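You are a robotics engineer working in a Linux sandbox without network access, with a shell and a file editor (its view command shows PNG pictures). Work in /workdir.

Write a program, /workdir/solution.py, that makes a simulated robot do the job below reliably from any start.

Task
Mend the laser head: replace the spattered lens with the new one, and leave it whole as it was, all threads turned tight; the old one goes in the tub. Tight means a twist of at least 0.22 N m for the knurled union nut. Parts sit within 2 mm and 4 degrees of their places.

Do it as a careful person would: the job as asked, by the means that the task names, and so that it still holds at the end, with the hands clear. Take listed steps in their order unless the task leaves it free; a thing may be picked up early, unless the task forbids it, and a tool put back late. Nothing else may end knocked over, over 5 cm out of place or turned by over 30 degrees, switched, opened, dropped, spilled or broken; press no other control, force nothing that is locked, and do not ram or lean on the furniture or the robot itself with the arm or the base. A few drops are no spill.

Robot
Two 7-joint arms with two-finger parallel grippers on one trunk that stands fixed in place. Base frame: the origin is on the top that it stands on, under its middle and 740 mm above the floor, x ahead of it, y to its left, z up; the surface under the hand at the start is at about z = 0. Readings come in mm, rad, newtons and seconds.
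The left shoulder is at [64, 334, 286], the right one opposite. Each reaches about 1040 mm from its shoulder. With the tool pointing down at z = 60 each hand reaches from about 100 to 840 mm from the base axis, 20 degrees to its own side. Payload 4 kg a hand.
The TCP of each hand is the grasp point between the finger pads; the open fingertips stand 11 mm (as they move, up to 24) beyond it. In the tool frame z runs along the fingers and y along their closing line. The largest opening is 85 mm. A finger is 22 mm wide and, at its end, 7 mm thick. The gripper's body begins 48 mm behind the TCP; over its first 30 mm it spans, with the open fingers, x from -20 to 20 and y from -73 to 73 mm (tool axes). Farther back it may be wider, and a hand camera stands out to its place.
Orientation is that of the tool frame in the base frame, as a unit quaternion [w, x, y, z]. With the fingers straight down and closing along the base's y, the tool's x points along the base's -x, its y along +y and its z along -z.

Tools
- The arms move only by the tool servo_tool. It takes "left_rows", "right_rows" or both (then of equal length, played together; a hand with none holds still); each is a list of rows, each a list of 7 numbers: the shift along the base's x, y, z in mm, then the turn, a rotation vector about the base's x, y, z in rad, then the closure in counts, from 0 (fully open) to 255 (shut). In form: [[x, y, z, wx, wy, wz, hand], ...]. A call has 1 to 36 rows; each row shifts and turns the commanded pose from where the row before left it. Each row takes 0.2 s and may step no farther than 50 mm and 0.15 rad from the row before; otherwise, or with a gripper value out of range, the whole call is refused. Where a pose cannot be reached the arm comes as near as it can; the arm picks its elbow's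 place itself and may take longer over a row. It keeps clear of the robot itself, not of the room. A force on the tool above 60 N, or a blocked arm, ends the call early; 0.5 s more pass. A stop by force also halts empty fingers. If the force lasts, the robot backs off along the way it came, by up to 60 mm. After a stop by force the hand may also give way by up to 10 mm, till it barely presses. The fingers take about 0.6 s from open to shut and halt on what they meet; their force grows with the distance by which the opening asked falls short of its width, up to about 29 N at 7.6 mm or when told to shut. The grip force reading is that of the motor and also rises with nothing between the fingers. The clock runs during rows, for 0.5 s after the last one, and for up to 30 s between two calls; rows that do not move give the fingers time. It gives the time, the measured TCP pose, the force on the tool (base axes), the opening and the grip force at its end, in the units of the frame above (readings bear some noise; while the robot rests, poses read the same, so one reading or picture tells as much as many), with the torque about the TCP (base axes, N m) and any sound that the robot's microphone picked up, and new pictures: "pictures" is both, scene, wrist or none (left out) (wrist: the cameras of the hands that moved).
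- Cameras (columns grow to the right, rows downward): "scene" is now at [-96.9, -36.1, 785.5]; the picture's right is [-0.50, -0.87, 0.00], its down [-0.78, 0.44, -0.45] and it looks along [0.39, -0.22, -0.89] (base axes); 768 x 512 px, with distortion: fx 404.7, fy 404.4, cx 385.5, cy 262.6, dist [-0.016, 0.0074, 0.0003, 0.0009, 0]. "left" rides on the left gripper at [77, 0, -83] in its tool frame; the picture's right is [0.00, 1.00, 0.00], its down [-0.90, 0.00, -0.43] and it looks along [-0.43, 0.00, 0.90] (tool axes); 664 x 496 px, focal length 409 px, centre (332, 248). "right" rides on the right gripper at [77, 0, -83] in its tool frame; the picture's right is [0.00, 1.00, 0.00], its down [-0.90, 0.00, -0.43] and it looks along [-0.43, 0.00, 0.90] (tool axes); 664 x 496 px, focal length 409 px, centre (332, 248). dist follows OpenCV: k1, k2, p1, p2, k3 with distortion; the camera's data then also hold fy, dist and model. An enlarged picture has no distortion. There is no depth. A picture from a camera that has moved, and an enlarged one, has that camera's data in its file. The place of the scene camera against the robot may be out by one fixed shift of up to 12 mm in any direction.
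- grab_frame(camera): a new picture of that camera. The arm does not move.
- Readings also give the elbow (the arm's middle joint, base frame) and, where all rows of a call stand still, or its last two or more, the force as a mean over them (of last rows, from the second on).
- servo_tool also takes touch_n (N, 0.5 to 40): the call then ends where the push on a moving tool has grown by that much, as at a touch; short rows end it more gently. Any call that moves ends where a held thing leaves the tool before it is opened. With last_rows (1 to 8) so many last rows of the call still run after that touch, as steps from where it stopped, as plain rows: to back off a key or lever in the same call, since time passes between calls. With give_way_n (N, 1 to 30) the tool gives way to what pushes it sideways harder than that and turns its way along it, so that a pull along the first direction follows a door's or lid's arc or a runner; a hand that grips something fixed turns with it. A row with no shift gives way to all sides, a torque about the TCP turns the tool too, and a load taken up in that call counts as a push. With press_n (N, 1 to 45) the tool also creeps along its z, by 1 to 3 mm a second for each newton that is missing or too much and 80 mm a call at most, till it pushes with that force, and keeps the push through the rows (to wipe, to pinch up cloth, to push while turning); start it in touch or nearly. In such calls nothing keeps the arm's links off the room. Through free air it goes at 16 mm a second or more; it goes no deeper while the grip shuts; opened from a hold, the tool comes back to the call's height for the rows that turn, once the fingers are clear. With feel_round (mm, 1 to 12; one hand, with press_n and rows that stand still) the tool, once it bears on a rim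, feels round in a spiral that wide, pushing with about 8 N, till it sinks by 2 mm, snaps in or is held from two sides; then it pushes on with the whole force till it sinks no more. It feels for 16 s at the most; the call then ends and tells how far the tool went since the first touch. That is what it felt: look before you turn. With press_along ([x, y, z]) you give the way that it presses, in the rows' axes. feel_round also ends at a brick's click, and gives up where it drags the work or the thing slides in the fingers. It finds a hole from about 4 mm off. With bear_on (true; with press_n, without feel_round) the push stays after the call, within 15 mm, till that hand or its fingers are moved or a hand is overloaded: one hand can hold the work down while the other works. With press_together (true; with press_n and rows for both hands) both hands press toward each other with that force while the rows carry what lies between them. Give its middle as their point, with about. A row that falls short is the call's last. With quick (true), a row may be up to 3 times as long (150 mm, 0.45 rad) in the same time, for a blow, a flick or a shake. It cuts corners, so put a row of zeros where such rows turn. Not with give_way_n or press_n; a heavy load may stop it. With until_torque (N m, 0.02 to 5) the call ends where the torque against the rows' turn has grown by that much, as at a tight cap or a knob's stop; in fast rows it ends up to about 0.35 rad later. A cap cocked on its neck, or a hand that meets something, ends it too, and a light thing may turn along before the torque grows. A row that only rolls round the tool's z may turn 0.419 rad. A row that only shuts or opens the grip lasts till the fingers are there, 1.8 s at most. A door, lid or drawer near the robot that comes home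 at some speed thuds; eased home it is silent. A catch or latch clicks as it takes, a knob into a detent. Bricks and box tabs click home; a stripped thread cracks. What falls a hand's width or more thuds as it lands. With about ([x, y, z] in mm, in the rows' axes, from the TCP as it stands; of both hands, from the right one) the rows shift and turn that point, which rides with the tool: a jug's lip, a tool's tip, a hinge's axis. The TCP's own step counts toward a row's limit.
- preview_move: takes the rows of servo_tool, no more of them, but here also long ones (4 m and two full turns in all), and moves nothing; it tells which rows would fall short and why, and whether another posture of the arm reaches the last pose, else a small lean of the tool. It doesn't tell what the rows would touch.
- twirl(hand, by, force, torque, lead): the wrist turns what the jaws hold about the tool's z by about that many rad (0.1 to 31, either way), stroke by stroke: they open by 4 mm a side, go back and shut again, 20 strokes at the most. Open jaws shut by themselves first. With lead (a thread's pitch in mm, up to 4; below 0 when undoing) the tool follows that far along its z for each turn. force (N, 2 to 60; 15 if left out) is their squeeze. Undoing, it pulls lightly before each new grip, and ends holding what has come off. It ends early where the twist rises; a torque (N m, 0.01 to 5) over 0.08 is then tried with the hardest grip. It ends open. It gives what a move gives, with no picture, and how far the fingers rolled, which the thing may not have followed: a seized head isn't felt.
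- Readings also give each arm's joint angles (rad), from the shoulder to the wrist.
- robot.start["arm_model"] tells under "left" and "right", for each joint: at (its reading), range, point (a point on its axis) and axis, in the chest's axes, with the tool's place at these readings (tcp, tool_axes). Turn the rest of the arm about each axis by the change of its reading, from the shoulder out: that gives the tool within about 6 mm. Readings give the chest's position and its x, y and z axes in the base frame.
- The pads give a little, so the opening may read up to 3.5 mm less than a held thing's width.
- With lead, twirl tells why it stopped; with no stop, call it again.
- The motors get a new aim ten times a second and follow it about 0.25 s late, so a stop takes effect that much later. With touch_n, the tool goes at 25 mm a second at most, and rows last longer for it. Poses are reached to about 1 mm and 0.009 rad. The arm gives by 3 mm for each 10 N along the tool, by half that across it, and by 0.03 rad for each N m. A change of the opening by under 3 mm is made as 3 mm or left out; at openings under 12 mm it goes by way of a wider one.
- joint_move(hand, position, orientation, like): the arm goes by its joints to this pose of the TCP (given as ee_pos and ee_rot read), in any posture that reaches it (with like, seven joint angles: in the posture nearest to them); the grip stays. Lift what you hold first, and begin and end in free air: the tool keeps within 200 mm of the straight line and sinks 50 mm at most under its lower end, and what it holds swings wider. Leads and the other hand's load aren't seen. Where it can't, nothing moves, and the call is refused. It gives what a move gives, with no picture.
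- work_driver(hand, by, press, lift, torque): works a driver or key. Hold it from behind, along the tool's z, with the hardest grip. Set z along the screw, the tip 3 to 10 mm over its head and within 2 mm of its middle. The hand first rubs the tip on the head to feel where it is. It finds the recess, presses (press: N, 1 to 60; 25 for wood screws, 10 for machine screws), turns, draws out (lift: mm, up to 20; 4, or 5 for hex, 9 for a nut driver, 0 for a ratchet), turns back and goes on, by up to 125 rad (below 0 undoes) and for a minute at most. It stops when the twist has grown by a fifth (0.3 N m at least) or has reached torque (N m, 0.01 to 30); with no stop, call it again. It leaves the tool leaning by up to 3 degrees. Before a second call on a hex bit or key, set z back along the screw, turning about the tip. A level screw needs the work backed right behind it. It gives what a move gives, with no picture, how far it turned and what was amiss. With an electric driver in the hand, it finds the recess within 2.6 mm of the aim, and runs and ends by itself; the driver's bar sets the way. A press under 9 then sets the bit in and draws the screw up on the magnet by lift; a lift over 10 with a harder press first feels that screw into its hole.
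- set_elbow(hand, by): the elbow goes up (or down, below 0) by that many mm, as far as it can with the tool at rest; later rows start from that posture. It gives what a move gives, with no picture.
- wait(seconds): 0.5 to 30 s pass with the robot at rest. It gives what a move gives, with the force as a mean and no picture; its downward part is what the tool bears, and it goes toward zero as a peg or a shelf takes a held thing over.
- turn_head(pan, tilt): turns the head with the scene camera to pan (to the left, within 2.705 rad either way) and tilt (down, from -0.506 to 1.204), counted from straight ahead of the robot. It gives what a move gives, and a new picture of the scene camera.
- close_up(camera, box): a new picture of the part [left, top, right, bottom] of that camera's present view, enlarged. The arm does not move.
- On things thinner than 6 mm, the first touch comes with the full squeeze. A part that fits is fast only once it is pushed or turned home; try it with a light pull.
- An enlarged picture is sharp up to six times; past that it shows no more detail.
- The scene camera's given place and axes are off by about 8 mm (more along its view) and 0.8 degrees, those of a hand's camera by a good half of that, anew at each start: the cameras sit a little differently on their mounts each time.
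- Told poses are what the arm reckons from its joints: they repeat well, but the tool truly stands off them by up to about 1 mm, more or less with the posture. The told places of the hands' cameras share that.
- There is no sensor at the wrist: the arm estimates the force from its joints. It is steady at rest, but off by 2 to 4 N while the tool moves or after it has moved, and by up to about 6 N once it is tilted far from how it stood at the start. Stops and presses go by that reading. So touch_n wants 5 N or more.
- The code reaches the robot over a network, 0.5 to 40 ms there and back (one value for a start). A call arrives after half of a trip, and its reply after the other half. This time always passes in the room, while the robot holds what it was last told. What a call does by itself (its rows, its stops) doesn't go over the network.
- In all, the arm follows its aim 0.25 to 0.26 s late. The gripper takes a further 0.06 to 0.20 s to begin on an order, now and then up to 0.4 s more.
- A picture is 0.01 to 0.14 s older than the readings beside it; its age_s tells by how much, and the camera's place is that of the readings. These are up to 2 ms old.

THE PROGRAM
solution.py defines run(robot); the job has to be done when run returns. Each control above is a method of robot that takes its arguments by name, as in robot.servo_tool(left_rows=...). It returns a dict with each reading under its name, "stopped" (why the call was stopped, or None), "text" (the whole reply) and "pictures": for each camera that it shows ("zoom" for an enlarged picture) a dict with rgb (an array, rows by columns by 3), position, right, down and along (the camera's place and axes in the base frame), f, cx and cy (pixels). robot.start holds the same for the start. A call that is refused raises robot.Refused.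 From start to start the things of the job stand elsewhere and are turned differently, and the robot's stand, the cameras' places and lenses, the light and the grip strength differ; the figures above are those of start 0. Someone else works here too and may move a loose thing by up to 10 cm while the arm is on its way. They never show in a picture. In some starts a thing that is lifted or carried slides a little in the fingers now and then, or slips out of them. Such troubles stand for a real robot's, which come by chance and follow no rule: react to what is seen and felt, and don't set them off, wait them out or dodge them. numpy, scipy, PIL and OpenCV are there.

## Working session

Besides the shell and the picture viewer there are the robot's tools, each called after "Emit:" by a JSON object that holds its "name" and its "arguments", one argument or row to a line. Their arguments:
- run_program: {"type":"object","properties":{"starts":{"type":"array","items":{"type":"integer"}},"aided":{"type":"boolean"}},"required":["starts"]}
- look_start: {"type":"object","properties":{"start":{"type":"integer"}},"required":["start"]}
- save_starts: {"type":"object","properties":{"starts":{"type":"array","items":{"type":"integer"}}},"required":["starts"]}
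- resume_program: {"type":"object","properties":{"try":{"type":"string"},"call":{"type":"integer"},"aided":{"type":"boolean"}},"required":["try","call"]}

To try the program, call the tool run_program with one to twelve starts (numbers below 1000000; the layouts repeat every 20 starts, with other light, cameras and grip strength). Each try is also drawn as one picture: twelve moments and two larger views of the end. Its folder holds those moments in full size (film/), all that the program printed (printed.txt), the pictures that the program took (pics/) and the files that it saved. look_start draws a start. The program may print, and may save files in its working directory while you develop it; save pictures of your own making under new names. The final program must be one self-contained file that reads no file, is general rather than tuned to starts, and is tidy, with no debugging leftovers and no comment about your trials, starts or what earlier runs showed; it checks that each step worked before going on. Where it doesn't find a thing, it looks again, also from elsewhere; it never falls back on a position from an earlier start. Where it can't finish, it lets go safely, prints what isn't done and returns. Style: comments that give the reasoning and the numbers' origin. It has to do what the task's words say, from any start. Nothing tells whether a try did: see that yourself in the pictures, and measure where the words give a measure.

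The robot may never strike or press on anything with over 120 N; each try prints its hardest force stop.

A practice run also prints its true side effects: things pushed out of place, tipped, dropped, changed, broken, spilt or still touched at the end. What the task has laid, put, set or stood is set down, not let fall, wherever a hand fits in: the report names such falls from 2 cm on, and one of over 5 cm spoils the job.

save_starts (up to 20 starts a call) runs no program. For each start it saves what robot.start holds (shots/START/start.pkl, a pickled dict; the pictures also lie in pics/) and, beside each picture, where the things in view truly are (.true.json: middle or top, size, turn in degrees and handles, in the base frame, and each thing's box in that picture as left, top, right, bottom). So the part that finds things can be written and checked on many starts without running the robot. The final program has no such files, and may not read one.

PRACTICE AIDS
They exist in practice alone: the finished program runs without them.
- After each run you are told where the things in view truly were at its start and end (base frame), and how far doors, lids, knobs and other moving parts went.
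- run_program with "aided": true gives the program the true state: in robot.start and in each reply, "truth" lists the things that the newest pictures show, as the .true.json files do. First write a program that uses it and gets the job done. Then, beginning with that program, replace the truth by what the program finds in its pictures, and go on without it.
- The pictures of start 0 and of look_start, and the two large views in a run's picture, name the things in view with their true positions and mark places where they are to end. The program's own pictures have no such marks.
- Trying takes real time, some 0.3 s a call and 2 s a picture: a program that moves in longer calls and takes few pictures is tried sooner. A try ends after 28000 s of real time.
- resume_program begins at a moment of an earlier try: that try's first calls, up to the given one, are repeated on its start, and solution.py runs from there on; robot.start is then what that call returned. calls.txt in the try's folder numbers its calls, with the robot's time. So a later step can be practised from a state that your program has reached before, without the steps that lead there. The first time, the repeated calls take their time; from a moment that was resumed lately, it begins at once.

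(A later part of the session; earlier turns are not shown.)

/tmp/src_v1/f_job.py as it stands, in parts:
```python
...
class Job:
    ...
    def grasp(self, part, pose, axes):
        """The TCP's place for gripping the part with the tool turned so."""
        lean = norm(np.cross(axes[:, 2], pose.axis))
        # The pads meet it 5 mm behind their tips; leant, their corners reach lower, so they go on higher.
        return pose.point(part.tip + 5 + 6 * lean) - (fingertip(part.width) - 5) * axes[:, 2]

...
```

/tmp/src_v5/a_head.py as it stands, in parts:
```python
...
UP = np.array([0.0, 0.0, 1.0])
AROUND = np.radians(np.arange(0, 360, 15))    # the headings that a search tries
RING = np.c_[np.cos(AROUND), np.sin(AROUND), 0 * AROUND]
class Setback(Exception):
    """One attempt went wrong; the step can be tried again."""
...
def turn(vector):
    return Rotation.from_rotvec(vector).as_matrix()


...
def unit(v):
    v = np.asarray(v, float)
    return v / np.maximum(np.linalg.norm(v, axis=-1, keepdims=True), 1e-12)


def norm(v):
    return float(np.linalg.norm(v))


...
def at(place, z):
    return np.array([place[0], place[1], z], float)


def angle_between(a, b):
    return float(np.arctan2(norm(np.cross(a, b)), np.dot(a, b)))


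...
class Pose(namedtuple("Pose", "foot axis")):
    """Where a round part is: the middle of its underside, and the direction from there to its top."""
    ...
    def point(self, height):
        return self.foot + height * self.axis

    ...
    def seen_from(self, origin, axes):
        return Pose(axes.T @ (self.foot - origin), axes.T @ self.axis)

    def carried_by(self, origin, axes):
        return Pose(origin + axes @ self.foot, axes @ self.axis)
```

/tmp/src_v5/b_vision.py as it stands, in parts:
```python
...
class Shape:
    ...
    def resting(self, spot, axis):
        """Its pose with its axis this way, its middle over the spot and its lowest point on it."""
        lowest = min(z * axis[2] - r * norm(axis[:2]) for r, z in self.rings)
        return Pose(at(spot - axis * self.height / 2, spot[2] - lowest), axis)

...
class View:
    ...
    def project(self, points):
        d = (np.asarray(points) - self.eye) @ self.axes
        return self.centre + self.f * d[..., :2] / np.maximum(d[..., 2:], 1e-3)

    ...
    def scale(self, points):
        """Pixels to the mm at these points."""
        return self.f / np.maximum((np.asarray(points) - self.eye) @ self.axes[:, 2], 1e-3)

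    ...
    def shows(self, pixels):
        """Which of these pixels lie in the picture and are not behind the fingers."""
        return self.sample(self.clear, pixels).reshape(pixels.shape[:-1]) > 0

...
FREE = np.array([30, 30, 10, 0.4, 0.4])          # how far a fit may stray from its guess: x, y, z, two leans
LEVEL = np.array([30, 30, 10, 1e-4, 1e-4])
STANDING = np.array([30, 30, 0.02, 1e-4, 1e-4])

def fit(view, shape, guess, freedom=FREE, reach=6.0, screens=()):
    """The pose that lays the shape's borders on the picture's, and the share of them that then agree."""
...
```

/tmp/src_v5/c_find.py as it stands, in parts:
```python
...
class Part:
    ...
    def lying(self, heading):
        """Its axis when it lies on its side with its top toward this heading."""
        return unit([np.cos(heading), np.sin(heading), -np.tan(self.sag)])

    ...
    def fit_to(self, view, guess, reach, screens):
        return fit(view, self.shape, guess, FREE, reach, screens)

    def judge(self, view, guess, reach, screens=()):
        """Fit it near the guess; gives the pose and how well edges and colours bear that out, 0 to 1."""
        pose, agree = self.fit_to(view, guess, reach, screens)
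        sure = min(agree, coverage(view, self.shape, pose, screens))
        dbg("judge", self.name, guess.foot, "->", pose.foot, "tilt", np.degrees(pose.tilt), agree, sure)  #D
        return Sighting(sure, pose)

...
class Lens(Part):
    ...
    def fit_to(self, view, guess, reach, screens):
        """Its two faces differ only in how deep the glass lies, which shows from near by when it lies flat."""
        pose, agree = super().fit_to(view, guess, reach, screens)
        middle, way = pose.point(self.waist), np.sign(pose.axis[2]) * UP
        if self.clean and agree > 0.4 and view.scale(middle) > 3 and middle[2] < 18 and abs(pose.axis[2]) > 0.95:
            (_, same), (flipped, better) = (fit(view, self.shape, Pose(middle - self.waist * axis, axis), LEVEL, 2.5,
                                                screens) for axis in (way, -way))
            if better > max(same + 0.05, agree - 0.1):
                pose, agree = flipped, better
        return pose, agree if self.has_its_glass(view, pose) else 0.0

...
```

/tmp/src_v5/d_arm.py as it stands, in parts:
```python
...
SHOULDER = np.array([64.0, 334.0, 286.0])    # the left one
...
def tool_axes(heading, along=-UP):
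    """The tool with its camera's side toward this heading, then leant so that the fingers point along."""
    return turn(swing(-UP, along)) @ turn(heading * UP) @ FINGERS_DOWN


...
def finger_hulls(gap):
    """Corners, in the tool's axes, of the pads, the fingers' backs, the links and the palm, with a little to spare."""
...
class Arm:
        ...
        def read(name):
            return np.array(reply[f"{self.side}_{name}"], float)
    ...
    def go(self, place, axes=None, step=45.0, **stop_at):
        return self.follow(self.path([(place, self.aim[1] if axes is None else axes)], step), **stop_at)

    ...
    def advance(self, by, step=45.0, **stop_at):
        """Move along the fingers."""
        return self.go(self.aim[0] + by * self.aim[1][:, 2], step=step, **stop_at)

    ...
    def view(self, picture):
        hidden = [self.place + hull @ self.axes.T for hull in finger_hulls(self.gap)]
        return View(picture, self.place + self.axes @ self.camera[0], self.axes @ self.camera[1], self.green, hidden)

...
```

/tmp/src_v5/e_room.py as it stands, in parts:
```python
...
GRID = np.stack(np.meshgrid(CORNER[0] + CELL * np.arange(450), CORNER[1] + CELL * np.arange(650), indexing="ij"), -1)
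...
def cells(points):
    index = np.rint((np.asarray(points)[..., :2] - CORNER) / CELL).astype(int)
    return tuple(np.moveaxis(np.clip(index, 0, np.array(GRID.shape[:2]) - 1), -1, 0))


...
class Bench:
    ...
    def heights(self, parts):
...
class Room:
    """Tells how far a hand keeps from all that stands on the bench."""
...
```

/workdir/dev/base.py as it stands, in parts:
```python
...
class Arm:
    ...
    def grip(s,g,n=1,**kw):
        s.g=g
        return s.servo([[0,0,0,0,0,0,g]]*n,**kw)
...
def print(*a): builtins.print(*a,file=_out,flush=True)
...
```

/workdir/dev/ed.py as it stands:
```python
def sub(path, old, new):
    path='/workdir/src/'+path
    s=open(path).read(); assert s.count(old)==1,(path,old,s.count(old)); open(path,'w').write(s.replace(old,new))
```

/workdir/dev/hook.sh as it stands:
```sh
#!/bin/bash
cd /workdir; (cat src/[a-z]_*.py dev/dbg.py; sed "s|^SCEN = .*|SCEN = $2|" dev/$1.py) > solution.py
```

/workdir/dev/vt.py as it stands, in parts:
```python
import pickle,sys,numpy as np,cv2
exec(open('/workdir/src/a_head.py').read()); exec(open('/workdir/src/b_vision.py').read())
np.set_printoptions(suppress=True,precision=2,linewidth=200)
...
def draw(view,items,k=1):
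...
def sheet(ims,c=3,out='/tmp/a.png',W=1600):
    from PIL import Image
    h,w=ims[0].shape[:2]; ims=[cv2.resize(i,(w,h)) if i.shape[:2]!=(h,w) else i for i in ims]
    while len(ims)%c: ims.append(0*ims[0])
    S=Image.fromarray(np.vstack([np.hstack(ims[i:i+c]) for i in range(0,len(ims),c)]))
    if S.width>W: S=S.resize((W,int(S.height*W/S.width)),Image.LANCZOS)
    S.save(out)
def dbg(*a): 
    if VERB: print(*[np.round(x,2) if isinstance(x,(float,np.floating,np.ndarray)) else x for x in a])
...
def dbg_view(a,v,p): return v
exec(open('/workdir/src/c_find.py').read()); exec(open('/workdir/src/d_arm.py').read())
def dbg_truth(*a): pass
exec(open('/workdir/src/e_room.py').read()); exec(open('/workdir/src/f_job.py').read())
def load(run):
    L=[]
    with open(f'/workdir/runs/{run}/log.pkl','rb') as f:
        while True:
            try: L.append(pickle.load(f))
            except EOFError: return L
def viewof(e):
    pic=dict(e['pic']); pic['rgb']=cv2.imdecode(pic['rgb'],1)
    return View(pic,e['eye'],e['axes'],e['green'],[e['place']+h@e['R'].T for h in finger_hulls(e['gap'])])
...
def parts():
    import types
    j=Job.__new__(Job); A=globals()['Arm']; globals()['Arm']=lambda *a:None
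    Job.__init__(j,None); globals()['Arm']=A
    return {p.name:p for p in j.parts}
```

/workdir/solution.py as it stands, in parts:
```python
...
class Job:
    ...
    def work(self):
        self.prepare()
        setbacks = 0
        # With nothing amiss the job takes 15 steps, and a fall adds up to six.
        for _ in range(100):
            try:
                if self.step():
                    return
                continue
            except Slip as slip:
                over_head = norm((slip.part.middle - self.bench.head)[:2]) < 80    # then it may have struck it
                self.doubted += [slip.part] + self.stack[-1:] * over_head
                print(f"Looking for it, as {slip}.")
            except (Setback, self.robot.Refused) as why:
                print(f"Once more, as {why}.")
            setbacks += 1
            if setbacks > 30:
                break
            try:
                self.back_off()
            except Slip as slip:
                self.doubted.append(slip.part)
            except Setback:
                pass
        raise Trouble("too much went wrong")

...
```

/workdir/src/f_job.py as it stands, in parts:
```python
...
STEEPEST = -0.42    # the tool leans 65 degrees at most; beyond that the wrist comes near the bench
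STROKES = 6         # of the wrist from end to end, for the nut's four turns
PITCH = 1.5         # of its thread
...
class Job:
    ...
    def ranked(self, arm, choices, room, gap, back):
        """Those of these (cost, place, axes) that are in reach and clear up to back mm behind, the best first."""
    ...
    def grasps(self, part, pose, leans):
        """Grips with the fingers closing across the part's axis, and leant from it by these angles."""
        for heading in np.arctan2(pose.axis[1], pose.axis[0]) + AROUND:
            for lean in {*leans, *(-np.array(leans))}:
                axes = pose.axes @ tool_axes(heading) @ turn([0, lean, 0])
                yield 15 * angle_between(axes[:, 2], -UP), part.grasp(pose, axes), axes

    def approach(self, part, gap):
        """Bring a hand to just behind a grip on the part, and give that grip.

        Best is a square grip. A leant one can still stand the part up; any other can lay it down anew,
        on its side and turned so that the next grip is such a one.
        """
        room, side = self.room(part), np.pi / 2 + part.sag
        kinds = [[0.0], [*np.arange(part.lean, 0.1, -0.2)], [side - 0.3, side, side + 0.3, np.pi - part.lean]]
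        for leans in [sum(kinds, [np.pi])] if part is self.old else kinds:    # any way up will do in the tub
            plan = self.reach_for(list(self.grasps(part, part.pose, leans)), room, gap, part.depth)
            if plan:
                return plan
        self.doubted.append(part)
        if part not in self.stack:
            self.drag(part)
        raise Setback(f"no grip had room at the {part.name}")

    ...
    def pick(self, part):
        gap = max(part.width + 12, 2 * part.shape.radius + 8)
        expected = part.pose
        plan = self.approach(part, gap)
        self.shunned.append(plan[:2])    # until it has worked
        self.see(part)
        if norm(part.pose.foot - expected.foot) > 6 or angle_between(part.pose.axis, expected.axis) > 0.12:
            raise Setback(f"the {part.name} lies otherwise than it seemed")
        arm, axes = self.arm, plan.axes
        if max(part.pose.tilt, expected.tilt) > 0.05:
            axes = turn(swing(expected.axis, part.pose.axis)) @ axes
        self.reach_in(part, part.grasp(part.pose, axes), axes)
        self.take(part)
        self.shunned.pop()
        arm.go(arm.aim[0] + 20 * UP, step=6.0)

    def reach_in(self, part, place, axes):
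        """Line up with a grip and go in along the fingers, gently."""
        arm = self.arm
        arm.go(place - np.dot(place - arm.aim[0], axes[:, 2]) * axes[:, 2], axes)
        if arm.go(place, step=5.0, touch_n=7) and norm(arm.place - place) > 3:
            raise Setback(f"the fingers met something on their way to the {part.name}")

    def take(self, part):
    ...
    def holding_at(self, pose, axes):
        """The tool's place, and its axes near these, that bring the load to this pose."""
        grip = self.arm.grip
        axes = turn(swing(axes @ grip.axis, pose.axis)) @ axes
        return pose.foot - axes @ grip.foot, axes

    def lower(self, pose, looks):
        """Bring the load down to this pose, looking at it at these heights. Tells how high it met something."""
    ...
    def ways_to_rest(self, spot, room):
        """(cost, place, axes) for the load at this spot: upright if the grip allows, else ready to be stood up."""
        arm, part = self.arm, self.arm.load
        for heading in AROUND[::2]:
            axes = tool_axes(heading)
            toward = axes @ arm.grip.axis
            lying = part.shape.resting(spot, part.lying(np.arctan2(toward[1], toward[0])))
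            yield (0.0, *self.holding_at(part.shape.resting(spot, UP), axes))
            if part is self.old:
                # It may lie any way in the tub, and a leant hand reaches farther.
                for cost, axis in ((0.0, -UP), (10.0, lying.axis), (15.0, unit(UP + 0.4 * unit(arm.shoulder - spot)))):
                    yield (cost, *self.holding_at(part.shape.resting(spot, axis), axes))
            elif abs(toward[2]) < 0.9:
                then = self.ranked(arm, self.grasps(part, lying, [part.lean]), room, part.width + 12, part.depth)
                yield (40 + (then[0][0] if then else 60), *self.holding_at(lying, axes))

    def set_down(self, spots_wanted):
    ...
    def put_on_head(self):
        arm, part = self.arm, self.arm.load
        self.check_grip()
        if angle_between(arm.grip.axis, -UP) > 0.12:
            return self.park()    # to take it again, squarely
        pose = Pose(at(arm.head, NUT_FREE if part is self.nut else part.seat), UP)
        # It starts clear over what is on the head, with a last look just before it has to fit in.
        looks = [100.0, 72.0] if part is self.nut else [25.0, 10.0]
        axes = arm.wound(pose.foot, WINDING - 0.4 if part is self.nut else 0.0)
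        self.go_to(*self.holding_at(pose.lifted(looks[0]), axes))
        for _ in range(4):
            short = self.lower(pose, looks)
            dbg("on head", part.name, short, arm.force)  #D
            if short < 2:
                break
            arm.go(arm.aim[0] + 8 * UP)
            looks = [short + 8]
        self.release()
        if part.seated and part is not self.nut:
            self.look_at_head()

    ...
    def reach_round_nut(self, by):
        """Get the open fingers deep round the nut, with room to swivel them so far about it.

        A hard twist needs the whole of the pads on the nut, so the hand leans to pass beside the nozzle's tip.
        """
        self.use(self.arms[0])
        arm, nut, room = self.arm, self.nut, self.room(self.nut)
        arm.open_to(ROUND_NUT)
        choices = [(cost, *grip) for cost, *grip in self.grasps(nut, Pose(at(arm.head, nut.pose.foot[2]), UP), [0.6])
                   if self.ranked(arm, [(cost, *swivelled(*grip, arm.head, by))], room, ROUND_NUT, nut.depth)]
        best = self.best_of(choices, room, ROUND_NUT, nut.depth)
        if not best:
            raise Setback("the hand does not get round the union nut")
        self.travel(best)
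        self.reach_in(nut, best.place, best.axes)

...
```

```bash
cd /workdir && cat > /tmp/e_a.py <<'EOF'
exec(open('/workdir/dev/ed.py').read())
# (a) signed leans
sub('f_job.py', '''        """Grips with the fingers closing across the part's axis, and leant from it by these angles."""
        for heading in np.arctan2(pose.axis[1], pose.axis[0]) + AROUND:
            for lean in {*leans, *(-np.array(leans))}:
                axes = pose.axes @ tool_axes(heading) @ turn([0, lean, 0])
                yield 15 * angle_between(axes[:, 2], -UP), part.grasp(pose, axes), axes
''', '''        """Grips with the fingers closing across the part's axis, and leant from it so far; above 0, camera upward."""
        for heading, lean in product(np.arctan2(pose.axis[1], pose.axis[0]) + AROUND, leans):
            axes = pose.axes @ tool_axes(heading) @ turn([0, lean, 0])
            yield 15 * angle_between(axes[:, 2], -UP), part.grasp(pose, axes), axes
''')
sub('f_job.py', '''        kinds = [[0.0], [*np.arange(part.lean, 0.1, -0.2)], [side - 0.3, side, side + 0.3, np.pi - part.lean]]
''', '''        kinds = [[0.0], [*np.arange(-part.lean, -0.1, 0.2), *np.arange(MOST_LEAN, 0.1, -0.2)],
                 [sign * side + more for sign in (-1, 1) for more in (-0.3, 0.0, 0.3)]
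                 + [side + MOST_LEAN, -side - part.lean]]
''')
sub('f_job.py', '''STROKES = 6 ''', '''MOST_LEAN = 1.0     # of a grip, a little short of that
STROKES = 6 ''')
sub('f_job.py', '''            yield (0.0, *self.holding_at(part.shape.resting(spot, UP), axes))
            if part is self.old:
                # It may lie any way in the tub, and a leant hand reaches farther.
                for cost, axis in ((0.0, -UP), (10.0, lying.axis), (15.0, unit(UP + 0.4 * unit(arm.shoulder - spot)))):
                    yield (cost, *self.holding_at(part.shape.resting(spot, axis), axes))
            elif abs(toward[2]) < 0.9:
                then = self.ranked(arm, self.grasps(part, lying, [part.lean]), room, part.width + 12, part.depth)
                yield (40 + (then[0][0] if then else 60), *self.holding_at(lying, axes))
''', '''            ways = [(0.0, UP), (200.0, -UP)]
            if part is self.old:
                # It may lie any way in the tub, and a leant hand reaches farther.
                ways += [(0.0, -UP), (10.0, lying.axis), (15.0, unit(UP + 0.4 * unit(arm.shoulder - spot)))]
            elif abs(toward[2]) < 0.9:
                grips = self.grasps(part, lying, [-part.lean, MOST_LEAN])
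                then = self.ranked(arm, grips, room, part.width + 12, part.depth)
                ways.append((40 + (then[0][0] if then else 60), lying.axis))
            for cost, axis in ways:
                yield (cost, *self.holding_at(part.shape.resting(spot, axis), axes))
''')
sub('f_job.py', '''        choices = [(cost, *grip) for cost, *grip in self.grasps(nut, Pose(at(arm.head, nut.pose.foot[2]), UP), [0.6])
                   if self''', '''        grips = self.grasps(nut, Pose(at(arm.head, nut.pose.foot[2]), UP), [-0.6, 0.6])
        choices = [(cost, *grip) for cost, *grip in grips
                   if self''')
sub('f_job.py', '''        self.take(part)
        self.shunned.pop()
''', '''        self.take(part)
        if angle_between(arm.grip.axis, -UP) < 0.12:    # other grips are not to be repeated, lest they go in a circle
            self.shunned.pop()
''')
# (c) fingers off the bench
sub('f_job.py', '''        self.reach_in(part, part.grasp(part.pose, axes), axes)
''', '''        # The fingers reach farther as they close, and must not come down on what the part rests on.
        place = part.grasp(part.pose, axes)
        fingers = place + np.vstack(finger_hulls(gap)[:2] + finger_hulls(part.width)[:2]) @ axes.T
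        spare = (fingers[:, 2] - self.room(part).heights[cells(fingers)]).min()
        dbg("spare", spare)  #D
        self.reach_in(part, place + np.clip(2.5 - spare, 0, 3) * UP, axes)
''')
sub('f_job.py', '''        if arm.go(place, step=5.0, touch_n=7) and norm(arm.place - place) > 3:
            raise Setback(f"the fingers met something on their way to the {part.name}")
''', '''        if arm.go(place, step=5.0, touch_n=7):
            if norm(arm.place - place) > 3:
                raise Setback(f"the fingers met something on their way to the {part.name}")
            arm.advance(-2.0)
''')
# (d) jitter
sub('f_job.py', '''        for _ in range(4):
            short = self.lower(pose, looks)
''', '''        # The neck leaves the lens 0.5 mm all round, and the arm may be off by 1 mm: if it stays high, try beside.
        for beside in [np.zeros(3), *0.8 * RING[::6]]:
            short = self.lower(Pose(pose.foot + beside, UP), looks)
''')
EOF
python3 /tmp/e_a.py && dev/build.sh && cat > /tmp/t_lean.py <<'EOF'
exec(open('/workdir/dev/vt.py').read())
P=parts()
arm=Arm.__new__(Arm); arm.side='left'; arm.sign=1; arm.shoulder=SHOULDER.copy()
job=Job.__new__(Job); job.arm=arm; job.shunned=[]; job.old=P['spattered lens']
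room=Room(np.zeros(GRID.shape[:2],np.float32))
for name in ('new lens','nozzle','union nut'):
    part=P[name]; side=np.pi/2+part.sag
    kinds=[[0.0],[*np.arange(-part.lean,-0.1,0.2),*np.arange(MOST_LEAN,0.1,-0.2)],[sign*side+more for sign in (-1,1) for more in (-0.3,0.0,0.3)]+[side+MOST_LEAN,-side-part.lean]]
    print(name)
    for k,leans in enumerate(kinds):
        for l in leans:
            out=[]
            for spot in (np.array([200.,60,0]),np.array([330.,60,0])):
                pose=part.shape.resting(spot,UP)
                _,place,axes=next(job.grasps(part,pose,[l]))
                arm.load=part; arm.grip=pose.seen_from(place,axes)
                r=job.ranked(arm,list(job.ways_to_rest(spot,room)),room,part.width+12,45.0)
                out.append((round(r[0][0]),round(np.degrees(arm.grip.carried_by(r[0][1],r[0][2]).tilt))) if r else None)
            # from which poses can it be taken
            frm=[]
            gap=max(part.width+12,2*part.shape.radius+8)
            for tag,ax in [('up',UP),('down',-UP)]+[('ly%d'%h,part.lying(np.radians(h))) for h in (0,90,180,270)]:
                r=job.ranked(arm,list(job.grasps(part,part.shape.resting(np.array([200.,60,0]),ax),[l])),room,gap,part.depth)
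                if r: frm.append((tag,round(r[0][0])))
            print('  kind',k,'lean %.2f'%l,'rests',out,'from',frm)
EOF
python3 /tmp/t_lean.py
```

```text
new lens
  kind 0 lean 0.00 rests [(2, 0), (2, 0)] from [('up', 2)]
  kind 1 lean -0.60 rests [(2, 0), (2, 0)] from [('up', 11), ('ly180', 19)]
  kind 1 lean -0.40 rests [(2, 0), (2, 0)] from [('up', 8)]
  kind 1 lean -0.20 rests [(2, 0), (2, 0)] from [('up', 5)]
  kind 1 lean 1.00 rests [(4, 0), (4, 0)] from [('up', 19), ('ly0', 11), ('ly180', 12), ('ly270', 11)]
  kind 1 lean 0.80 rests [(4, 0), (3, 0)] from [('up', 16), ('ly0', 14), ('ly180', 15), ('ly270', 14)]
  kind 1 lean 0.60 rests [(4, 0), (3, 0)] from [('up', 13)]
  kind 1 lean 0.40 rests [(3, 0), (2, 0)] from [('up', 9)]
  kind 1 lean 0.20 rests [(2, 0), (2, 0)] from [('up', 5)]
  kind 2 lean -1.87 rests [(55, 90), (55, 90)] from [('ly0', 8), ('ly90', 7), ('ly180', 7), ('ly270', 10)]
  kind 2 lean -1.57 rests [(55, 90), (55, 90)] from [('ly0', 4), ('ly90', 2), ('ly180', 3)]
  kind 2 lean -1.27 rests [(55, 90), (55, 90)] from [('ly0', 9), ('ly90', 9), ('ly180', 8)]
  kind 2 lean 1.27 rests [(53, 90), (53, 90)] from [('ly0', 7), ('ly90', 10), ('ly180', 8), ('ly270', 7)]
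  kind 2 lean 1.57 rests [(53, 90), (53, 90)] from [('ly0', 3), ('ly180', 4), ('ly270', 2)]
  kind 2 lean 1.87 rests [(54, 90), (53, 90)] from [('ly0', 8), ('ly180', 9), ('ly270', 9)]
  kind 2 lean 2.57 rests [(55, 90), (55, 90)] from [('down', 11), ('ly0', 19)]
  kind 2 lean -2.17 rests [(55, 90), (55, 90)] from [('down', 18), ('ly0', 12), ('ly90', 11), ('ly180', 12)]
nozzle
  kind 0 lean 0.00 rests [(2, 0), (2, 0)] from [('up', 2)]
  kind 1 lean -0.80 rests [(2, 0), (2, 0)] from [('up', 14), ('ly180', 18)]
  kind 1 lean -0.60 rests [(2, 0), (2, 0)] from [('up', 11)]
  kind 1 lean -0.40 rests [(2, 0), (2, 0)] from [('up', 8)]
  kind 1 lean -0.20 rests [(2, 0), (2, 0)] from [('up', 5)]
  kind 1 lean 1.00 rests [(4, 0), (4, 0)] from [('up', 19), ('ly0', 14), ('ly180', 14), ('ly270', 13)]
  kind 1 lean 0.80 rests [(4, 0), (3, 0)] from [('up', 16)]
  kind 1 lean 0.60 rests [(4, 0), (3, 0)] from [('up', 13)]
  kind 1 lean 0.40 rests [(3, 0), (2, 0)] from [('up', 9)]
  kind 1 lean 0.20 rests [(2, 0), (2, 0)] from [('up', 5)]
  kind 2 lean -2.04 rests [(57, 100), (57, 100)] from [('down', 20), ('ly0', 8), ('ly90', 7), ('ly180', 7)]
  kind 2 lean -1.74 rests [(57, 100), (58, 100)] from [('ly0', 4), ('ly90', 2), ('ly180', 3)]
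  kind 2 lean -1.44 rests [(58, 100), (58, 100)] from [('ly0', 9), ('ly180', 8)]
  kind 2 lean 1.44 rests [(55, 100), (55, 100)] from [('ly0', 7), ('ly180', 8), ('ly270', 7)]
  kind 2 lean 1.74 rests [(55, 100), (56, 100)] from [('ly0', 3), ('ly180', 4), ('ly270', 2)]
  kind 2 lean 2.04 rests [(57, 100), (56, 100)] from [('ly0', 8), ('ly180', 9)]
  kind 2 lean 2.74 rests [(202, 180), (202, 180)] from [('down', 8), ('ly0', 19)]
  kind 2 lean -2.54 rests [(204, 180), (203, 180)] from [('down', 13)]
union nut
  kind 0 lean 0.00 rests [(2, 0), (2, 0)] from [('up', 2)]
  kind 1 lean -0.80 rests [(2, 0), (2, 0)] from [('up', 14), ('ly0', 16), ('ly180', 15)]
  kind 1 lean -0.60 rests [(2, 0), (2, 0)] from [('up', 11), ('ly0', 19), ('ly180', 19)]
  kind 1 lean -0.40 rests [(2, 0), (2, 0)] from [('up', 8)]
  kind 1 lean -0.20 rests [(2, 0), (2, 0)] from [('up', 5)]
  kind 1 lean 1.00 rests [(4, 0), (4, 0)] from [('up', 19), ('ly0', 11), ('ly180', 12), ('ly270', 11)]
  kind 1 lean 0.80 rests [(4, 0), (3, 0)] from [('up', 16), ('ly0', 14), ('ly180', 15), ('ly270', 14)]
  kind 1 lean 0.60 rests [(4, 0), (3, 0)] from [('up', 13)]
  kind 1 lean 0.40 rests [(3, 0), (2, 0)] from [('up', 9)]
  kind 1 lean 0.20 rests [(2, 0), (2, 0)] from [('up', 5)]
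  kind 2 lean -1.87 rests [(55, 90), (55, 90)] from [('ly0', 8), ('ly90', 7), ('ly180', 7), ('ly270', 10)]
  kind 2 lean -1.57 rests [(55, 90), (55, 90)] from [('ly0', 4), ('ly90', 2), ('ly180', 3), ('ly270', 12)]
  kind 2 lean -1.27 rests [(55, 90), (55, 90)] from [('ly0', 9), ('ly90', 9), ('ly180', 8)]
  kind 2 lean 1.27 rests [(53, 90), (53, 90)] from [('ly0', 7), ('ly90', 10), ('ly180', 8), ('ly270', 7)]
  kind 2 lean 1.57 rests [(53, 90), (53, 90)] from [('ly0', 3), ('ly90', 12), ('ly180', 4), ('ly270', 2)]
  kind 2 lean 1.87 rests [(54, 90), (53, 90)] from [('ly0', 8), ('ly180', 9), ('ly270', 9)]
  kind 2 lean 2.57 rests [(55, 90), (55, 90)] from [('down', 11), ('ly0', 19), ('ly180', 20)]
  kind 2 lean -2.37 rests [(55, 90), (55, 90)] from [('down', 15), ('ly0', 15), ('ly90', 14), ('ly180', 15)]
```

```bash
cd /workdir && cat > /tmp/e_b.py <<'EOF'
exec(open('/workdir/dev/ed.py').read())
sub('f_job.py', '''                 [sign * side + more for sign in (-1, 1) for more in (-0.3, 0.0, 0.3)]
                 + [side + MOST_LEAN, -side - part.lean]]
''', '''                 [end * side + lean for end in (-1, 1) for lean in (-0.6, -0.3, 0.0, 0.3, MOST_LEAN)]]
''')
sub('f_job.py', 'elif abs(toward[2]) < 0.9:', 'elif abs(toward[2]) < 0.95:')
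EOF
python3 /tmp/e_b.py && sed -i 's/\[sign\*side+more for sign in (-1,1) for more in (-0.3,0.0,0.3)\]+\[side+MOST_LEAN,-side-part.lean\]/[e*side+l for e in (-1,1) for l in (-0.6,MOST_LEAN)]/' /tmp/t_lean.py && python3 /tmp/t_lean.py | grep -v 'kind [01]'; cat /tmp/m5.py; ls runs | tail -30; grep -h "ROUND" runs/02[5-9]*/out.txt runs/03*/out.txt | head -60
```

```text
new lens
  kind 2 lean -2.17 rests [(55, 90), (55, 90)] from [('down', 18), ('ly0', 12), ('ly90', 11), ('ly180', 12)]
  kind 2 lean -0.57 rests [(2, 0), (2, 0)] from [('up', 11), ('ly180', 19)]
  kind 2 lean 0.97 rests [(4, 0), (4, 0)] from [('up', 18), ('ly0', 12), ('ly180', 12), ('ly270', 11)]
  kind 2 lean 2.57 rests [(55, 90), (55, 90)] from [('down', 11), ('ly0', 19)]
nozzle
  kind 2 lean -2.34 rests [(57, 100), (57, 100)] from [('down', 16), ('ly0', 12), ('ly90', 11), ('ly180', 12)]
  kind 2 lean -0.74 rests [(2, 0), (2, 0)] from [('up', 13), ('ly180', 19)]
  kind 2 lean 1.14 rests [(55, 100), (55, 100)] from [('ly0', 12), ('ly180', 12), ('ly270', 11)]
  kind 2 lean 2.74 rests [(58, 100), (57, 100)] from [('down', 8), ('ly0', 19)]
union nut
  kind 2 lean -2.17 rests [(55, 90), (55, 90)] from [('down', 18), ('ly0', 12), ('ly90', 11), ('ly180', 12)]
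  kind 2 lean -0.57 rests [(2, 0), (2, 0)] from [('up', 11), ('ly0', 20), ('ly180', 19)]
  kind 2 lean 0.97 rests [(4, 0), (4, 0)] from [('up', 18), ('ly0', 12), ('ly180', 12), ('ly270', 11)]
  kind 2 lean 2.57 rests [(55, 90), (55, 90)] from [('down', 11), ('ly0', 19), ('ly180', 20)]
exec(open('/workdir/dev/vt.py').read())
rows=pickle.load(open('/tmp/rows2.pkl','rb')); P=parts()
L=load('028_start3')
for i in (10,11,12,13): rows.append(dict(run='028',i=i,tag='x',name='spattered lens',z=12,pose=(np.array([279.4,-86,4.2]),UP),e=L[i]))
def maps(v):
    r,g,b=np.moveaxis(v.rgb*(USUAL_GREEN/v.bench),2,0); top=np.maximum(np.maximum(r,g),b)+8; bg=(b-g)/top; br=(b-r)/top
    return dict(old=ramp(bg,.17,.33)*ramp(br,.2,.4),
      clip=np.maximum(ramp(bg,.17,.33),ramp(v.rgb[...,2],235,250))*ramp(br,.2,.4),
      clip2=np.maximum(ramp(bg,.17,.33)*ramp(br,-.15,0),ramp(v.rgb[...,2],235,250)*ramp(br,.2,.4)),
      two=np.maximum(ramp(bg,.17,.33)*ramp(br,-.15,0),ramp(bg,.03,.13)*ramp(br,.28,.42)),
      mean=ramp((bg+br)/2,.17,.33))
R={}
for d in rows:
    v=viewof(d['e']); p=P[d['name']]; g=Pose(*d['pose']); g2=Pose(g.foot+[1.5,-1.5,1],UP)
    for k,m in maps(v).items():
        v.maps['blue']=m.astype(np.float32); pose,agree=fit(v,p.shape,g2,FREE,6.0); cov=coverage(v,p.shape,pose)
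        R.setdefault(k,[]).append((agree,cov,*(pose.foot-g.foot),np.degrees(pose.tilt),d['z']==12,d['z']==107,d['tag']=='check_grip'))
for k,a in R.items():
    a=np.array(a,float); s=a[:,:2].min(1); print(k,'last',s[-4:])
    for nm,m in (('tub',a[:,6]>0),('head',a[:,7]>0),('grip',a[:,8]>0),('rest',a[:,6:].sum(1)==0)):
        print('   ',nm,m.sum(),'sure',np.percentile(s[m],[0,10,50]),'dxy',np.percentile(np.hypot(a[m,2],a[m,3]),[50,100]),'dz',np.percentile(a[m,4],[0,50,100]),'tilt',np.percentile(a[m,5],[50,100]))
K=pickle.load(open('/tmp/lens.pkl','rb')); ims=[]
W=[x for x in K if x[2]=='look_about' and x[3][0]=='s']
for x in [W[3],W[40],W[90]]+[(0,0,0,0,0,L[9])]:
    v=viewof(x[5]); M=maps(v); ims+=[np.clip(v.rgb,0,255).astype(np.uint8)]+[(np.dstack([M[k]]*3)*255).astype(np.uint8) for k in('old','two','mean')]
sheet(ims,c=4)
021_start19
021_start4
022_start13
023_start0
023_start3
023_start6
023_start9
024_start0
024_start3
025_start3
026_start3
027_start3
028_start3
029_start3
030_start3
031_start3
032_start1000
032_start1001
032_start1002
032_start1003
032_start1004
032_start1005
032_start1006
032_start1007
032_start1008
032_start1009
033_start1001
033_start1003
033_start1004
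034_start1001
 327.0 #12 ROUND got nozzle 327.0
 334.6 #20 ROUND dropped nozzle at [-77.06  -5.73 125.  ] -> [-116.29   61.64   14.  ] 100
 585.4 #186 ROUND ok nozzle 250.8
 604.5 #198 ROUND got new lens 19.1
 613.0 #206 ROUND dropped new lens at [ 39.98 -13.36 125.  ] -> [97.16  2.06  8.  ] 0
 742.0 #297 ROUND ok new lens 129.0
 757.5 #307 ROUND got nozzle 15.5
 765.4 #315 ROUND dropped nozzle at [ 22.28 -41.96 125.  ] -> [  24.71 -110.36   31.  ] 67
 834.7 #370 ROUND ok nozzle 69.3
 845.5 #380 ROUND got union nut 10.8
 853.6 #388 ROUND dropped union nut at [ 65.45  11.45 200.  ] -> [103.71  38.64  31.  ] 131
 333.9 #14 ROUND got new lens 333.9
 341.4 #22 ROUND dropped new lens at [ -3.31  45.33 125.  ] -> [ 576.16 1669.06 -722.  ] 90
 338.6 #20 ROUND dropped spattered lens at [ -23. -157.   31.] -> [ -23.29 -157.36   12.  ] 0
 338.8 #20 ROUND dropped spattered lens at [ -23. -157.   31.] -> [ -24.29 -157.36   12.  ] 0
 350.9 #22 ROUND dropped new lens at [-69.  45.   3.] -> [-69.84  45.06   8.  ] 0
 417.8 #61 ROUND ok new lens 66.9
 435.9 #75 ROUND dropped nozzle at [-64. -30.  24.] -> [-131.29 -119.36   62.  ] 0
 445.9 #85 ROUND ok nozzle 10.0
 344.9 #22 ROUND dropped nozzle at [-70. -30.  24.] -> [-126.29  -67.36   14.  ] 100
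 427.3 #82 ROUND ok nozzle 82.4
 457.8 #100 ROUND dropped nozzle at [-66. -30.  24.] -> [-70.29 -77.36  14.  ] 100
 536.2 #156 ROUND ok nozzle 78.4
 548.6 #168 ROUND dropped nozzle at [-66. -30.  24.] -> [-135.29 -184.36   62.  ] 0
 561.3 #180 ROUND ok nozzle 12.7
 395.0 #69 ROUND truth new lens [302. 416.   8.] 180
 418.5 #90 ROUND truth new lens [302. 416.   8.] 180
 466.7 #121 ROUND truth nozzle [205.  20.  13.] 100
 479.6 #130 ROUND truth nozzle [177.  11.  13.] 100
```

```bash
cd /workdir && cat > /tmp/m7.py <<'EOF'
exec(open('/workdir/dev/vt.py').read())
import glob,os
rows=pickle.load(open('/tmp/rows2.pkl','rb')); P=parts()
R={}
for d in rows:
    if d['name']!='new lens': continue
    v=viewof(d['e']); p=P[d['name']]; g=Pose(*d['pose'])
    pose,agree=fit(v,p.shape,g,FREE,2.5)
    fp,better=fit(v,p.shape,Pose(pose.point(15),-pose.axis),FREE,2.5)
    R.setdefault((d['tag'],d['z']),[]).append((agree,better,v.scale(g.foot)))
for k,a in R.items():
    a=np.array(a); print(k,len(a),'agree',np.percentile(a[:,0],[0,50]),'better-agree',np.percentile(a[:,1]-a[:,0],[0,50,90,100]),'scale',np.percentile(a[:,2],[0,100]))
rim=[]
for f in sorted(glob.glob('runs/*/log.pkl')):
    run=f.split('/')[1]
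    try: L=load(run)
    except Exception as ex: continue
    for i,e in enumerate(L):
        if not isinstance(e,dict) or 'truth' not in e or 'poses' not in e: continue
        t=[t for t in e['truth'] or [] if t['name']=='new lens']
        if t and 20<t[0].get('tilt',0)<160 and e['tag'] in('close_view','check_grip'):
            rim.append((run,i,e,t[0])); print(run,i,e['tag'],t[0])
pickle.dump(rim,open('/tmp/rim.pkl','wb'))
EOF
python3 /tmp/m7.py 2>&1 | cut -c1-260 | head -70
```

```text
('check_grip', np.float64(131.0)) 20 agree [0.87 0.91] better-agree [-0.21 -0.2  -0.18 -0.17] scale [7.33 7.39]
('check_grip', np.float64(116.0)) 22 agree [0.9  0.99] better-agree [-0.21 -0.2  -0.19 -0.1 ] scale [7.33 7.39]
('examine', np.float64(107.0)) 17 agree [0.82 0.91] better-agree [-0.17 -0.13 -0.11 -0.1 ] scale [6.2  6.27]
('look_at_head', np.float64(107.0)) 29 agree [0.82 0.89] better-agree [-0.18 -0.14 -0.11 -0.1 ] scale [5.91 5.98]
('check_grip', np.float64(130.0)) 1 agree [0.92 0.92] better-agree [-0.2 -0.2 -0.2 -0.2] scale [7.34 7.34]
('check_grip', np.float64(132.0)) 7 agree [0.84 0.91] better-agree [-0.2  -0.19 -0.16 -0.13] scale [7.35 7.38]
('check_grip', np.float64(117.0)) 2 agree [0.99 1.  ] better-agree [-0.2 -0.2 -0.2 -0.2] scale [7.37 7.38]
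('check_grip', np.float64(18.0)) 1 agree [0.92 0.92] better-agree [-0.22 -0.22 -0.22 -0.22] scale [7.53 7.53]
('examine', np.float64(8.0)) 2 agree [0.95 0.97] better-agree [-0.15 -0.15 -0.15 -0.14] scale [6.27 6.36]
('check_grip', np.float64(27.0)) 2 agree [0.92 0.95] better-agree [-0.2  -0.16 -0.13 -0.12] scale [7.39 7.39]
('check_grip', np.float64(115.0)) 4 agree [0.98 0.99] better-agree [-0.2  -0.2  -0.19 -0.18] scale [7.34 7.37]
('check_grip', np.float64(8.0)) 2 agree [0.91 0.91] better-agree [-0.14 -0.13 -0.13 -0.13] scale [2.95 2.95]
('close_view', np.float64(107.0)) 11 agree [0.84 0.87] better-agree [-0.17 -0.13 -0.11 -0.1 ] scale [6.2  6.28]
('close_view', np.float64(8.0)) 4 agree [0.97 0.99] better-agree [-0.15 -0.14 -0.12 -0.11] scale [3.02 6.39]
('close_view', np.float64(14.0)) 1 agree [0.92 0.92] better-agree [-0.16 -0.16 -0.16 -0.16] scale [6.34 6.34]
014_start12 17 check_grip {'name': 'new lens', 'centre': [191.0, -19.0, 14.0], 'size': [36.0, 36.0, 15.0], 'yaw': -151.0, 'tilt': 26, 'foot_top_z': [-3.0, 32.0]}
014_start12 18 check_grip {'name': 'new lens', 'centre': [191.0, -19.0, 14.0], 'size': [36.0, 36.0, 15.0], 'yaw': -151.0, 'tilt': 26, 'foot_top_z': [-3.0, 32.0]}
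014_start12 20 check_grip {'name': 'new lens', 'centre': [191.0, -19.0, 14.0], 'size': [36.0, 36.0, 15.0], 'yaw': -151.0, 'tilt': 26, 'foot_top_z': [-3.0, 32.0]}
014_start12 23 check_grip {'name': 'new lens', 'centre': [191.0, -19.0, 14.0], 'size': [36.0, 36.0, 15.0], 'yaw': -151.0, 'tilt': 26, 'foot_top_z': [-3.0, 32.0]}
014_start12 25 check_grip {'name': 'new lens', 'centre': [191.0, -19.0, 14.0], 'size': [36.0, 36.0, 15.0], 'yaw': -151.0, 'tilt': 26, 'foot_top_z': [-3.0, 32.0]}
014_start12 29 check_grip {'name': 'new lens', 'centre': [191.0, -19.0, 14.0], 'size': [36.0, 36.0, 15.0], 'yaw': -151.0, 'tilt': 26, 'foot_top_z': [-3.0, 32.0]}
014_start12 31 check_grip {'name': 'new lens', 'centre': [191.0, -19.0, 14.0], 'size': [36.0, 36.0, 15.0], 'yaw': -151.0, 'tilt': 26, 'foot_top_z': [-3.0, 32.0]}
014_start12 36 check_grip {'name': 'new lens', 'centre': [191.0, -19.0, 34.0], 'size': [36.0, 36.0, 15.0], 'yaw': -151.0, 'tilt': 26, 'foot_top_z': [17.0, 52.0]}
018_start3 59 check_grip {'name': 'new lens', 'centre': [233.0, 189.0, 38.0], 'size': [36.0, 36.0, 15.0], 'yaw': 34.0, 'tilt': 90, 'foot_top_z': [17.0, 59.0]}
018_start3 60 check_grip {'name': 'new lens', 'centre': [233.0, 189.0, 38.0], 'size': [36.0, 36.0, 15.0], 'yaw': 34.0, 'tilt': 90, 'foot_top_z': [17.0, 59.0]}
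018_start3 62 check_grip {'name': 'new lens', 'centre': [376.0, -210.0, 30.0], 'size': [36.0, 36.0, 15.0], 'yaw': 4.0, 'tilt': 91, 'foot_top_z': [8.0, 51.0]}
019_start12 17 check_grip {'name': 'new lens', 'centre': [191.0, -19.0, 14.0], 'size': [36.0, 36.0, 15.0], 'yaw': -151.0, 'tilt': 26, 'foot_top_z': [-3.0, 32.0]}
019_start12 18 check_grip {'name': 'new lens', 'centre': [191.0, -19.0, 14.0], 'size': [36.0, 36.0, 15.0], 'yaw': -151.0, 'tilt': 26, 'foot_top_z': [-3.0, 32.0]}
019_start12 20 check_grip {'name': 'new lens', 'centre': [191.0, -19.0, 14.0], 'size': [36.0, 36.0, 15.0], 'yaw': -151.0, 'tilt': 26, 'foot_top_z': [-3.0, 32.0]}
019_start12 23 check_grip {'name': 'new lens', 'centre': [191.0, -19.0, 14.0], 'size': [36.0, 36.0, 15.0], 'yaw': -151.0, 'tilt': 26, 'foot_top_z': [-3.0, 32.0]}
019_start12 25 check_grip {'name': 'new lens', 'centre': [191.0, -19.0, 14.0], 'size': [36.0, 36.0, 15.0], 'yaw': -151.0, 'tilt': 26, 'foot_top_z': [-3.0, 32.0]}
019_start12 29 check_grip {'name': 'new lens', 'centre': [191.0, -19.0, 14.0], 'size': [36.0, 36.0, 15.0], 'yaw': -151.0, 'tilt': 26, 'foot_top_z': [-3.0, 32.0]}
019_start12 31 check_grip {'name': 'new lens', 'centre': [191.0, -19.0, 14.0], 'size': [36.0, 36.0, 15.0], 'yaw': -151.0, 'tilt': 26, 'foot_top_z': [-3.0, 32.0]}
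019_start12 40 check_grip {'name': 'new lens', 'centre': [191.0, -19.0, 34.0], 'size': [36.0, 36.0, 15.0], 'yaw': -151.0, 'tilt': 26, 'foot_top_z': [17.0, 52.0]}
031_start3 4 check_grip {'name': 'new lens', 'centre': [302.0, 415.0, 29.0], 'size': [36.0, 36.0, 15.0], 'yaw': 31.0, 'tilt': 90, 'foot_top_z': [9.0, 50.0]}
031_start3 5 close_view {'name': 'new lens', 'centre': [302.0, 415.0, 18.0], 'size': [36.0, 36.0, 15.0], 'yaw': 30.0, 'tilt': 90, 'foot_top_z': [-3.0, 38.0]}
031_start3 7 close_view {'name': 'new lens', 'centre': [302.0, 415.0, 18.0], 'size': [36.0, 36.0, 15.0], 'yaw': 30.0, 'tilt': 90, 'foot_top_z': [-3.0, 38.0]}
031_start3 8 check_grip {'name': 'new lens', 'centre': [302.0, 415.0, 38.0], 'size': [36.0, 36.0, 15.0], 'yaw': 30.0, 'tilt': 90, 'foot_top_z': [17.0, 59.0]}
031_start3 9 check_grip {'name': 'new lens', 'centre': [302.0, 416.0, 29.0], 'size': [36.0, 36.0, 15.0], 'yaw': -1.0, 'tilt': 90, 'foot_top_z': [9.0, 50.0]}
031_start3 10 close_view {'name': 'new lens', 'centre': [302.0, 416.0, 18.0], 'size': [36.0, 36.0, 15.0], 'yaw': 0.0, 'tilt': 90, 'foot_top_z': [-3.0, 38.0]}
031_start3 12 close_view {'name': 'new lens', 'centre': [302.0, 416.0, 18.0], 'size': [36.0, 36.0, 15.0], 'yaw': 0.0, 'tilt': 90, 'foot_top_z': [-3.0, 38.0]}
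031_start3 13 check_grip {'name': 'new lens', 'centre': [303.0, 416.0, 38.0], 'size': [36.0, 36.0, 15.0], 'yaw': 0.0, 'tilt': 90, 'foot_top_z': [17.0, 59.0]}
```

```bash
cd /workdir && cat > /tmp/m8.py <<'EOF'
exec(open('/workdir/dev/vt.py').read())
P=parts(); p=P['new lens']
rim=pickle.load(open('/tmp/rim.pkl','rb'))
L=load('031_start3')
for i,e in enumerate(L):
    t=[t for t in e['truth'] if t['name']=='new lens']
    if t and t[0]['tilt']>170 and e['tag'] in('close_view','check_grip'): rim.append(('031',i,e,t[0]))
ims=[]
for run,i,e,t in rim:
    if t['tilt']<30: continue
    v=viewof(e)
    g=Pose(*e['grip']).carried_by(e['place'],e['R']) if e['load']=='new lens' else Pose(*e['poses']['new lens'])
    if not v.shows(v.project(g.point(7.5)[None]))[0]: continue
    pose,agree=fit(v,p.shape,g,FREE,6.0)
    fp,better=fit(v,p.shape,Pose(pose.point(15),-pose.axis),FREE,2.5)
    bp,back=fit(v,p.shape,Pose(fp.point(15),-fp.axis),FREE,2.5)
    print(run,i,e['tag'],t['tilt'],'axis',pose.axis,'facing',round(float(np.dot(pose.axis,unit(v.eye-pose.foot))),2),'agree',round(agree,2),'flip',round(better,2),'back',round(back,2),'scale',v.scale(g.foot).round(1))
    ims.append(draw(v,[(p.shape,pose)]))
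sheet(ims,c=4)
EOF
python3 /tmp/m8.py
```

```text
018_start3 59 check_grip 90 axis [ 0.56 -0.83 -0.  ] facing -0.6 agree 0.99 flip 0.82 back 0.99 scale 8.0
018_start3 60 check_grip 90 axis [ 0.56 -0.83 -0.  ] facing -0.6 agree 0.99 flip 0.82 back 0.99 scale 8.0
018_start3 62 check_grip 91 axis [ 0.01 -1.   -0.02] facing -0.61 agree 0.98 flip 0.82 back 0.98 scale 8.0
031_start3 4 check_grip 90 axis [ 0.51 -0.86 -0.  ] facing -0.31 agree 0.63 flip 0.73 back 0.63 scale 8.0
031_start3 5 close_view 90 axis [ 0.5  -0.87 -0.01] facing -0.46 agree 0.78 flip 0.95 back 0.78 scale 6.7
031_start3 7 close_view 90 axis [ 0.5  -0.86  0.  ] facing 0.53 agree 0.87 flip 1.0 back 0.87 scale 6.4
031_start3 8 check_grip 90 axis [ 0.5  -0.86 -0.  ] facing 0.64 agree 0.83 flip 0.99 back 0.83 scale 7.6
031_start3 9 check_grip 90 axis [ 0. -1. -0.] facing 0.64 agree 0.83 flip 0.99 back 0.83 scale 7.6
031_start3 10 close_view 90 axis [ 0. -1.  0.] facing 0.52 agree 0.87 flip 1.0 back 0.87 scale 6.4
031_start3 12 close_view 90 axis [-0.   -1.    0.01] facing 0.52 agree 0.87 flip 0.99 back 0.87 scale 6.4
031_start3 13 check_grip 90 axis [-0. -1.  0.] facing 0.41 agree 0.92 flip 0.85 back 0.92 scale 7.5
031 15 check_grip 176 axis [-0.01 -0.1   1.  ] facing 0.34 agree 0.85 flip 0.68 back 0.85 scale 7.5
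031 16 close_view 180 axis [-0.   -0.03  1.  ] facing 0.42 agree 0.7 flip 0.65 back 0.7 scale 6.4
031 18 close_view 180 axis [-0.59 -0.64 -0.49] facing -0.73 agree 0.51 flip 0.72 back 0.6 scale 6.7
031 19 close_view 180 axis [-0.55 -0.44 -0.71] facing -0.74 agree 0.59 flip 0.59 back 0.64 scale 6.7
031 21 close_view 180 axis [-0.01 -0.01 -1.  ] facing -0.45 agree 0.62 flip 0.63 back 0.61 scale 6.7
```

```bash
cd /workdir && cat > /tmp/e_c.py <<'EOF'
exec(open('/workdir/dev/ed.py').read())
sub('c_find.py', '''        """Its two faces differ only in how deep the glass lies, which shows from near by when it lies flat."""
        pose, agree = super().fit_to(view, guess, reach, screens)
        middle, way = pose.point(self.waist), np.sign(pose.axis[2]) * UP
        if self.clean and agree > 0.4 and view.scale(middle) > 3 and middle[2] < 18 and abs(pose.axis[2]) > 0.95:
            (_, same), (flipped, better) = (fit(view, self.shape, Pose(middle - self.waist * axis, axis), LEVEL, 2.5,
                                                screens) for axis in (way, -way))
            if better > max(same + 0.05, agree - 0.1):
                pose, agree = flipped, better
''', '''        """Its two faces differ only in how deep the glass lies. That shows from near by, unless at a glancing angle."""
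        pose, agree = super().fit_to(view, guess, reach, screens)
        facing = np.dot(pose.axis, unit(view.eye - pose.point(self.waist)))
        if self.clean and agree > 0.4 and view.scale(pose.foot) > 3 and abs(facing) > 0.5:
            flipped, better = super().fit_to(view, Pose(pose.point(self.shape.height), -pose.axis), 2.5, screens)
            if better > agree + 0.05:    # the right way round, 0.1 to 0.2 more of its edges agree
                pose, agree = flipped, better
''')
sub('b_vision.py', '''LEVEL = np.array([30, 30, 10, 1e-4, 1e-4])
''', '')
EOF
python3 /tmp/e_c.py; grep -n LEVEL src/*; cat > /tmp/m9.py <<'EOF'
exec(open('/workdir/dev/vt.py').read())
import glob
rows=pickle.load(open('/tmp/rows2.pkl','rb')); P=parts(); p=P['new lens']
R={}
for d in rows:
    if d['name']!='new lens': continue
    v=viewof(d['e']); g=Pose(*d['pose'])
    a=p.judge(v,Pose(g.foot+[1,-1,1],g.axis),6.0); b=p.judge(v,Pose(g.point(15)+[1,-1,1],-g.axis),6.0)
    R.setdefault((d['tag'],int(d['z'])),[]).append((a.pose.axis[2]>0,b.pose.axis[2]>0,a.sure,b.sure,np.dot(g.axis,unit(v.eye-g.point(7.5)))))
for k,a in R.items():
    a=np.array(a,float); print(k,len(a),'stays',a[:,0].mean(),'flips back',a[:,1].mean(),'sure',a[:,2].min().round(2),a[:,3].min().round(2),'facing',a[:,4].min().round(2),a[:,4].max().round(2))
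for f in sorted(glob.glob('runs/*/log.pkl')):
    run=f.split('/')[1]
    if run<'020': continue
    L=load(run)
    for i,e in enumerate(L):
        t=[t for t in e['truth'] or [] if t['name']=='new lens']
        if t and t[0].get('tilt',0)>175 and e['tag'] in('close_view',):
            v=viewof(e); c=np.array(t[0]['centre'],float)-[0,0,.5]
            if not v.shows(v.project(c[None]))[0]: continue
            r=[p.judge(v,Pose(c-7.5*ax+1,ax),6.0) for ax in (UP,-UP)]
            print(run,i,'facing',unit(v.eye-c)[2].round(2),[(round(s.sure,2),round(np.degrees(s.pose.tilt))) for s in r])
EOF
python3 /tmp/m9.py
```

```text
('check_grip', 131) 20 stays 1.0 flips back 1.0 sure 0.87 0.87 facing 0.78 0.83
('check_grip', 116) 22 stays 1.0 flips back 1.0 sure 0.9 0.9 facing 0.78 0.83
('examine', 107) 17 stays 1.0 flips back 1.0 sure 0.82 0.82 facing 0.88 0.9
('look_at_head', 107) 29 stays 1.0 flips back 1.0 sure 0.82 0.82 facing 0.86 0.9
('check_grip', 130) 1 stays 1.0 flips back 1.0 sure 0.92 0.92 facing 0.81 0.81
('check_grip', 132) 7 stays 1.0 flips back 1.0 sure 0.84 0.84 facing 0.8 0.82
('check_grip', 117) 2 stays 1.0 flips back 1.0 sure 0.96 0.96 facing 0.81 0.81
('check_grip', 18) 1 stays 1.0 flips back 0.0 sure 0.92 0.7 facing 0.38 0.38
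('examine', 8) 2 stays 1.0 flips back 0.5 sure 0.95 0.8 facing 0.49 0.89
('check_grip', 27) 2 stays 1.0 flips back 1.0 sure 0.92 0.92 facing 0.82 0.82
('check_grip', 115) 4 stays 1.0 flips back 1.0 sure 0.95 0.95 facing 0.79 0.81
('check_grip', 8) 2 stays 1.0 flips back 1.0 sure 0.91 0.91 facing 0.89 0.89
('close_view', 107) 11 stays 1.0 flips back 1.0 sure 0.84 0.84 facing 0.86 0.89
('close_view', 8) 4 stays 1.0 flips back 1.0 sure 0.96 0.96 facing 0.77 0.94
('close_view', 14) 1 stays 1.0 flips back 1.0 sure 0.91 0.91 facing 0.87 0.87
031_start3 16 facing 0.4 [(np.float64(0.7), 2), (np.float64(0.69), 179)]
031_start3 18 facing 0.94 [(np.float64(0.95), 180), (np.float64(0.95), 179)]
031_start3 19 facing 0.94 [(np.float64(0.97), 180), (np.float64(0.97), 180)]
031_start3 21 facing 0.48 [(np.float64(0.63), 2), (np.float64(0.63), 179)]
```

```bash
cd /workdir && dev/hook.sh x9 "('024_start3',176)" && sed -i 's/if setbacks > 30:/if setbacks > 7:/' solution.py
```

```text
(no output)
```

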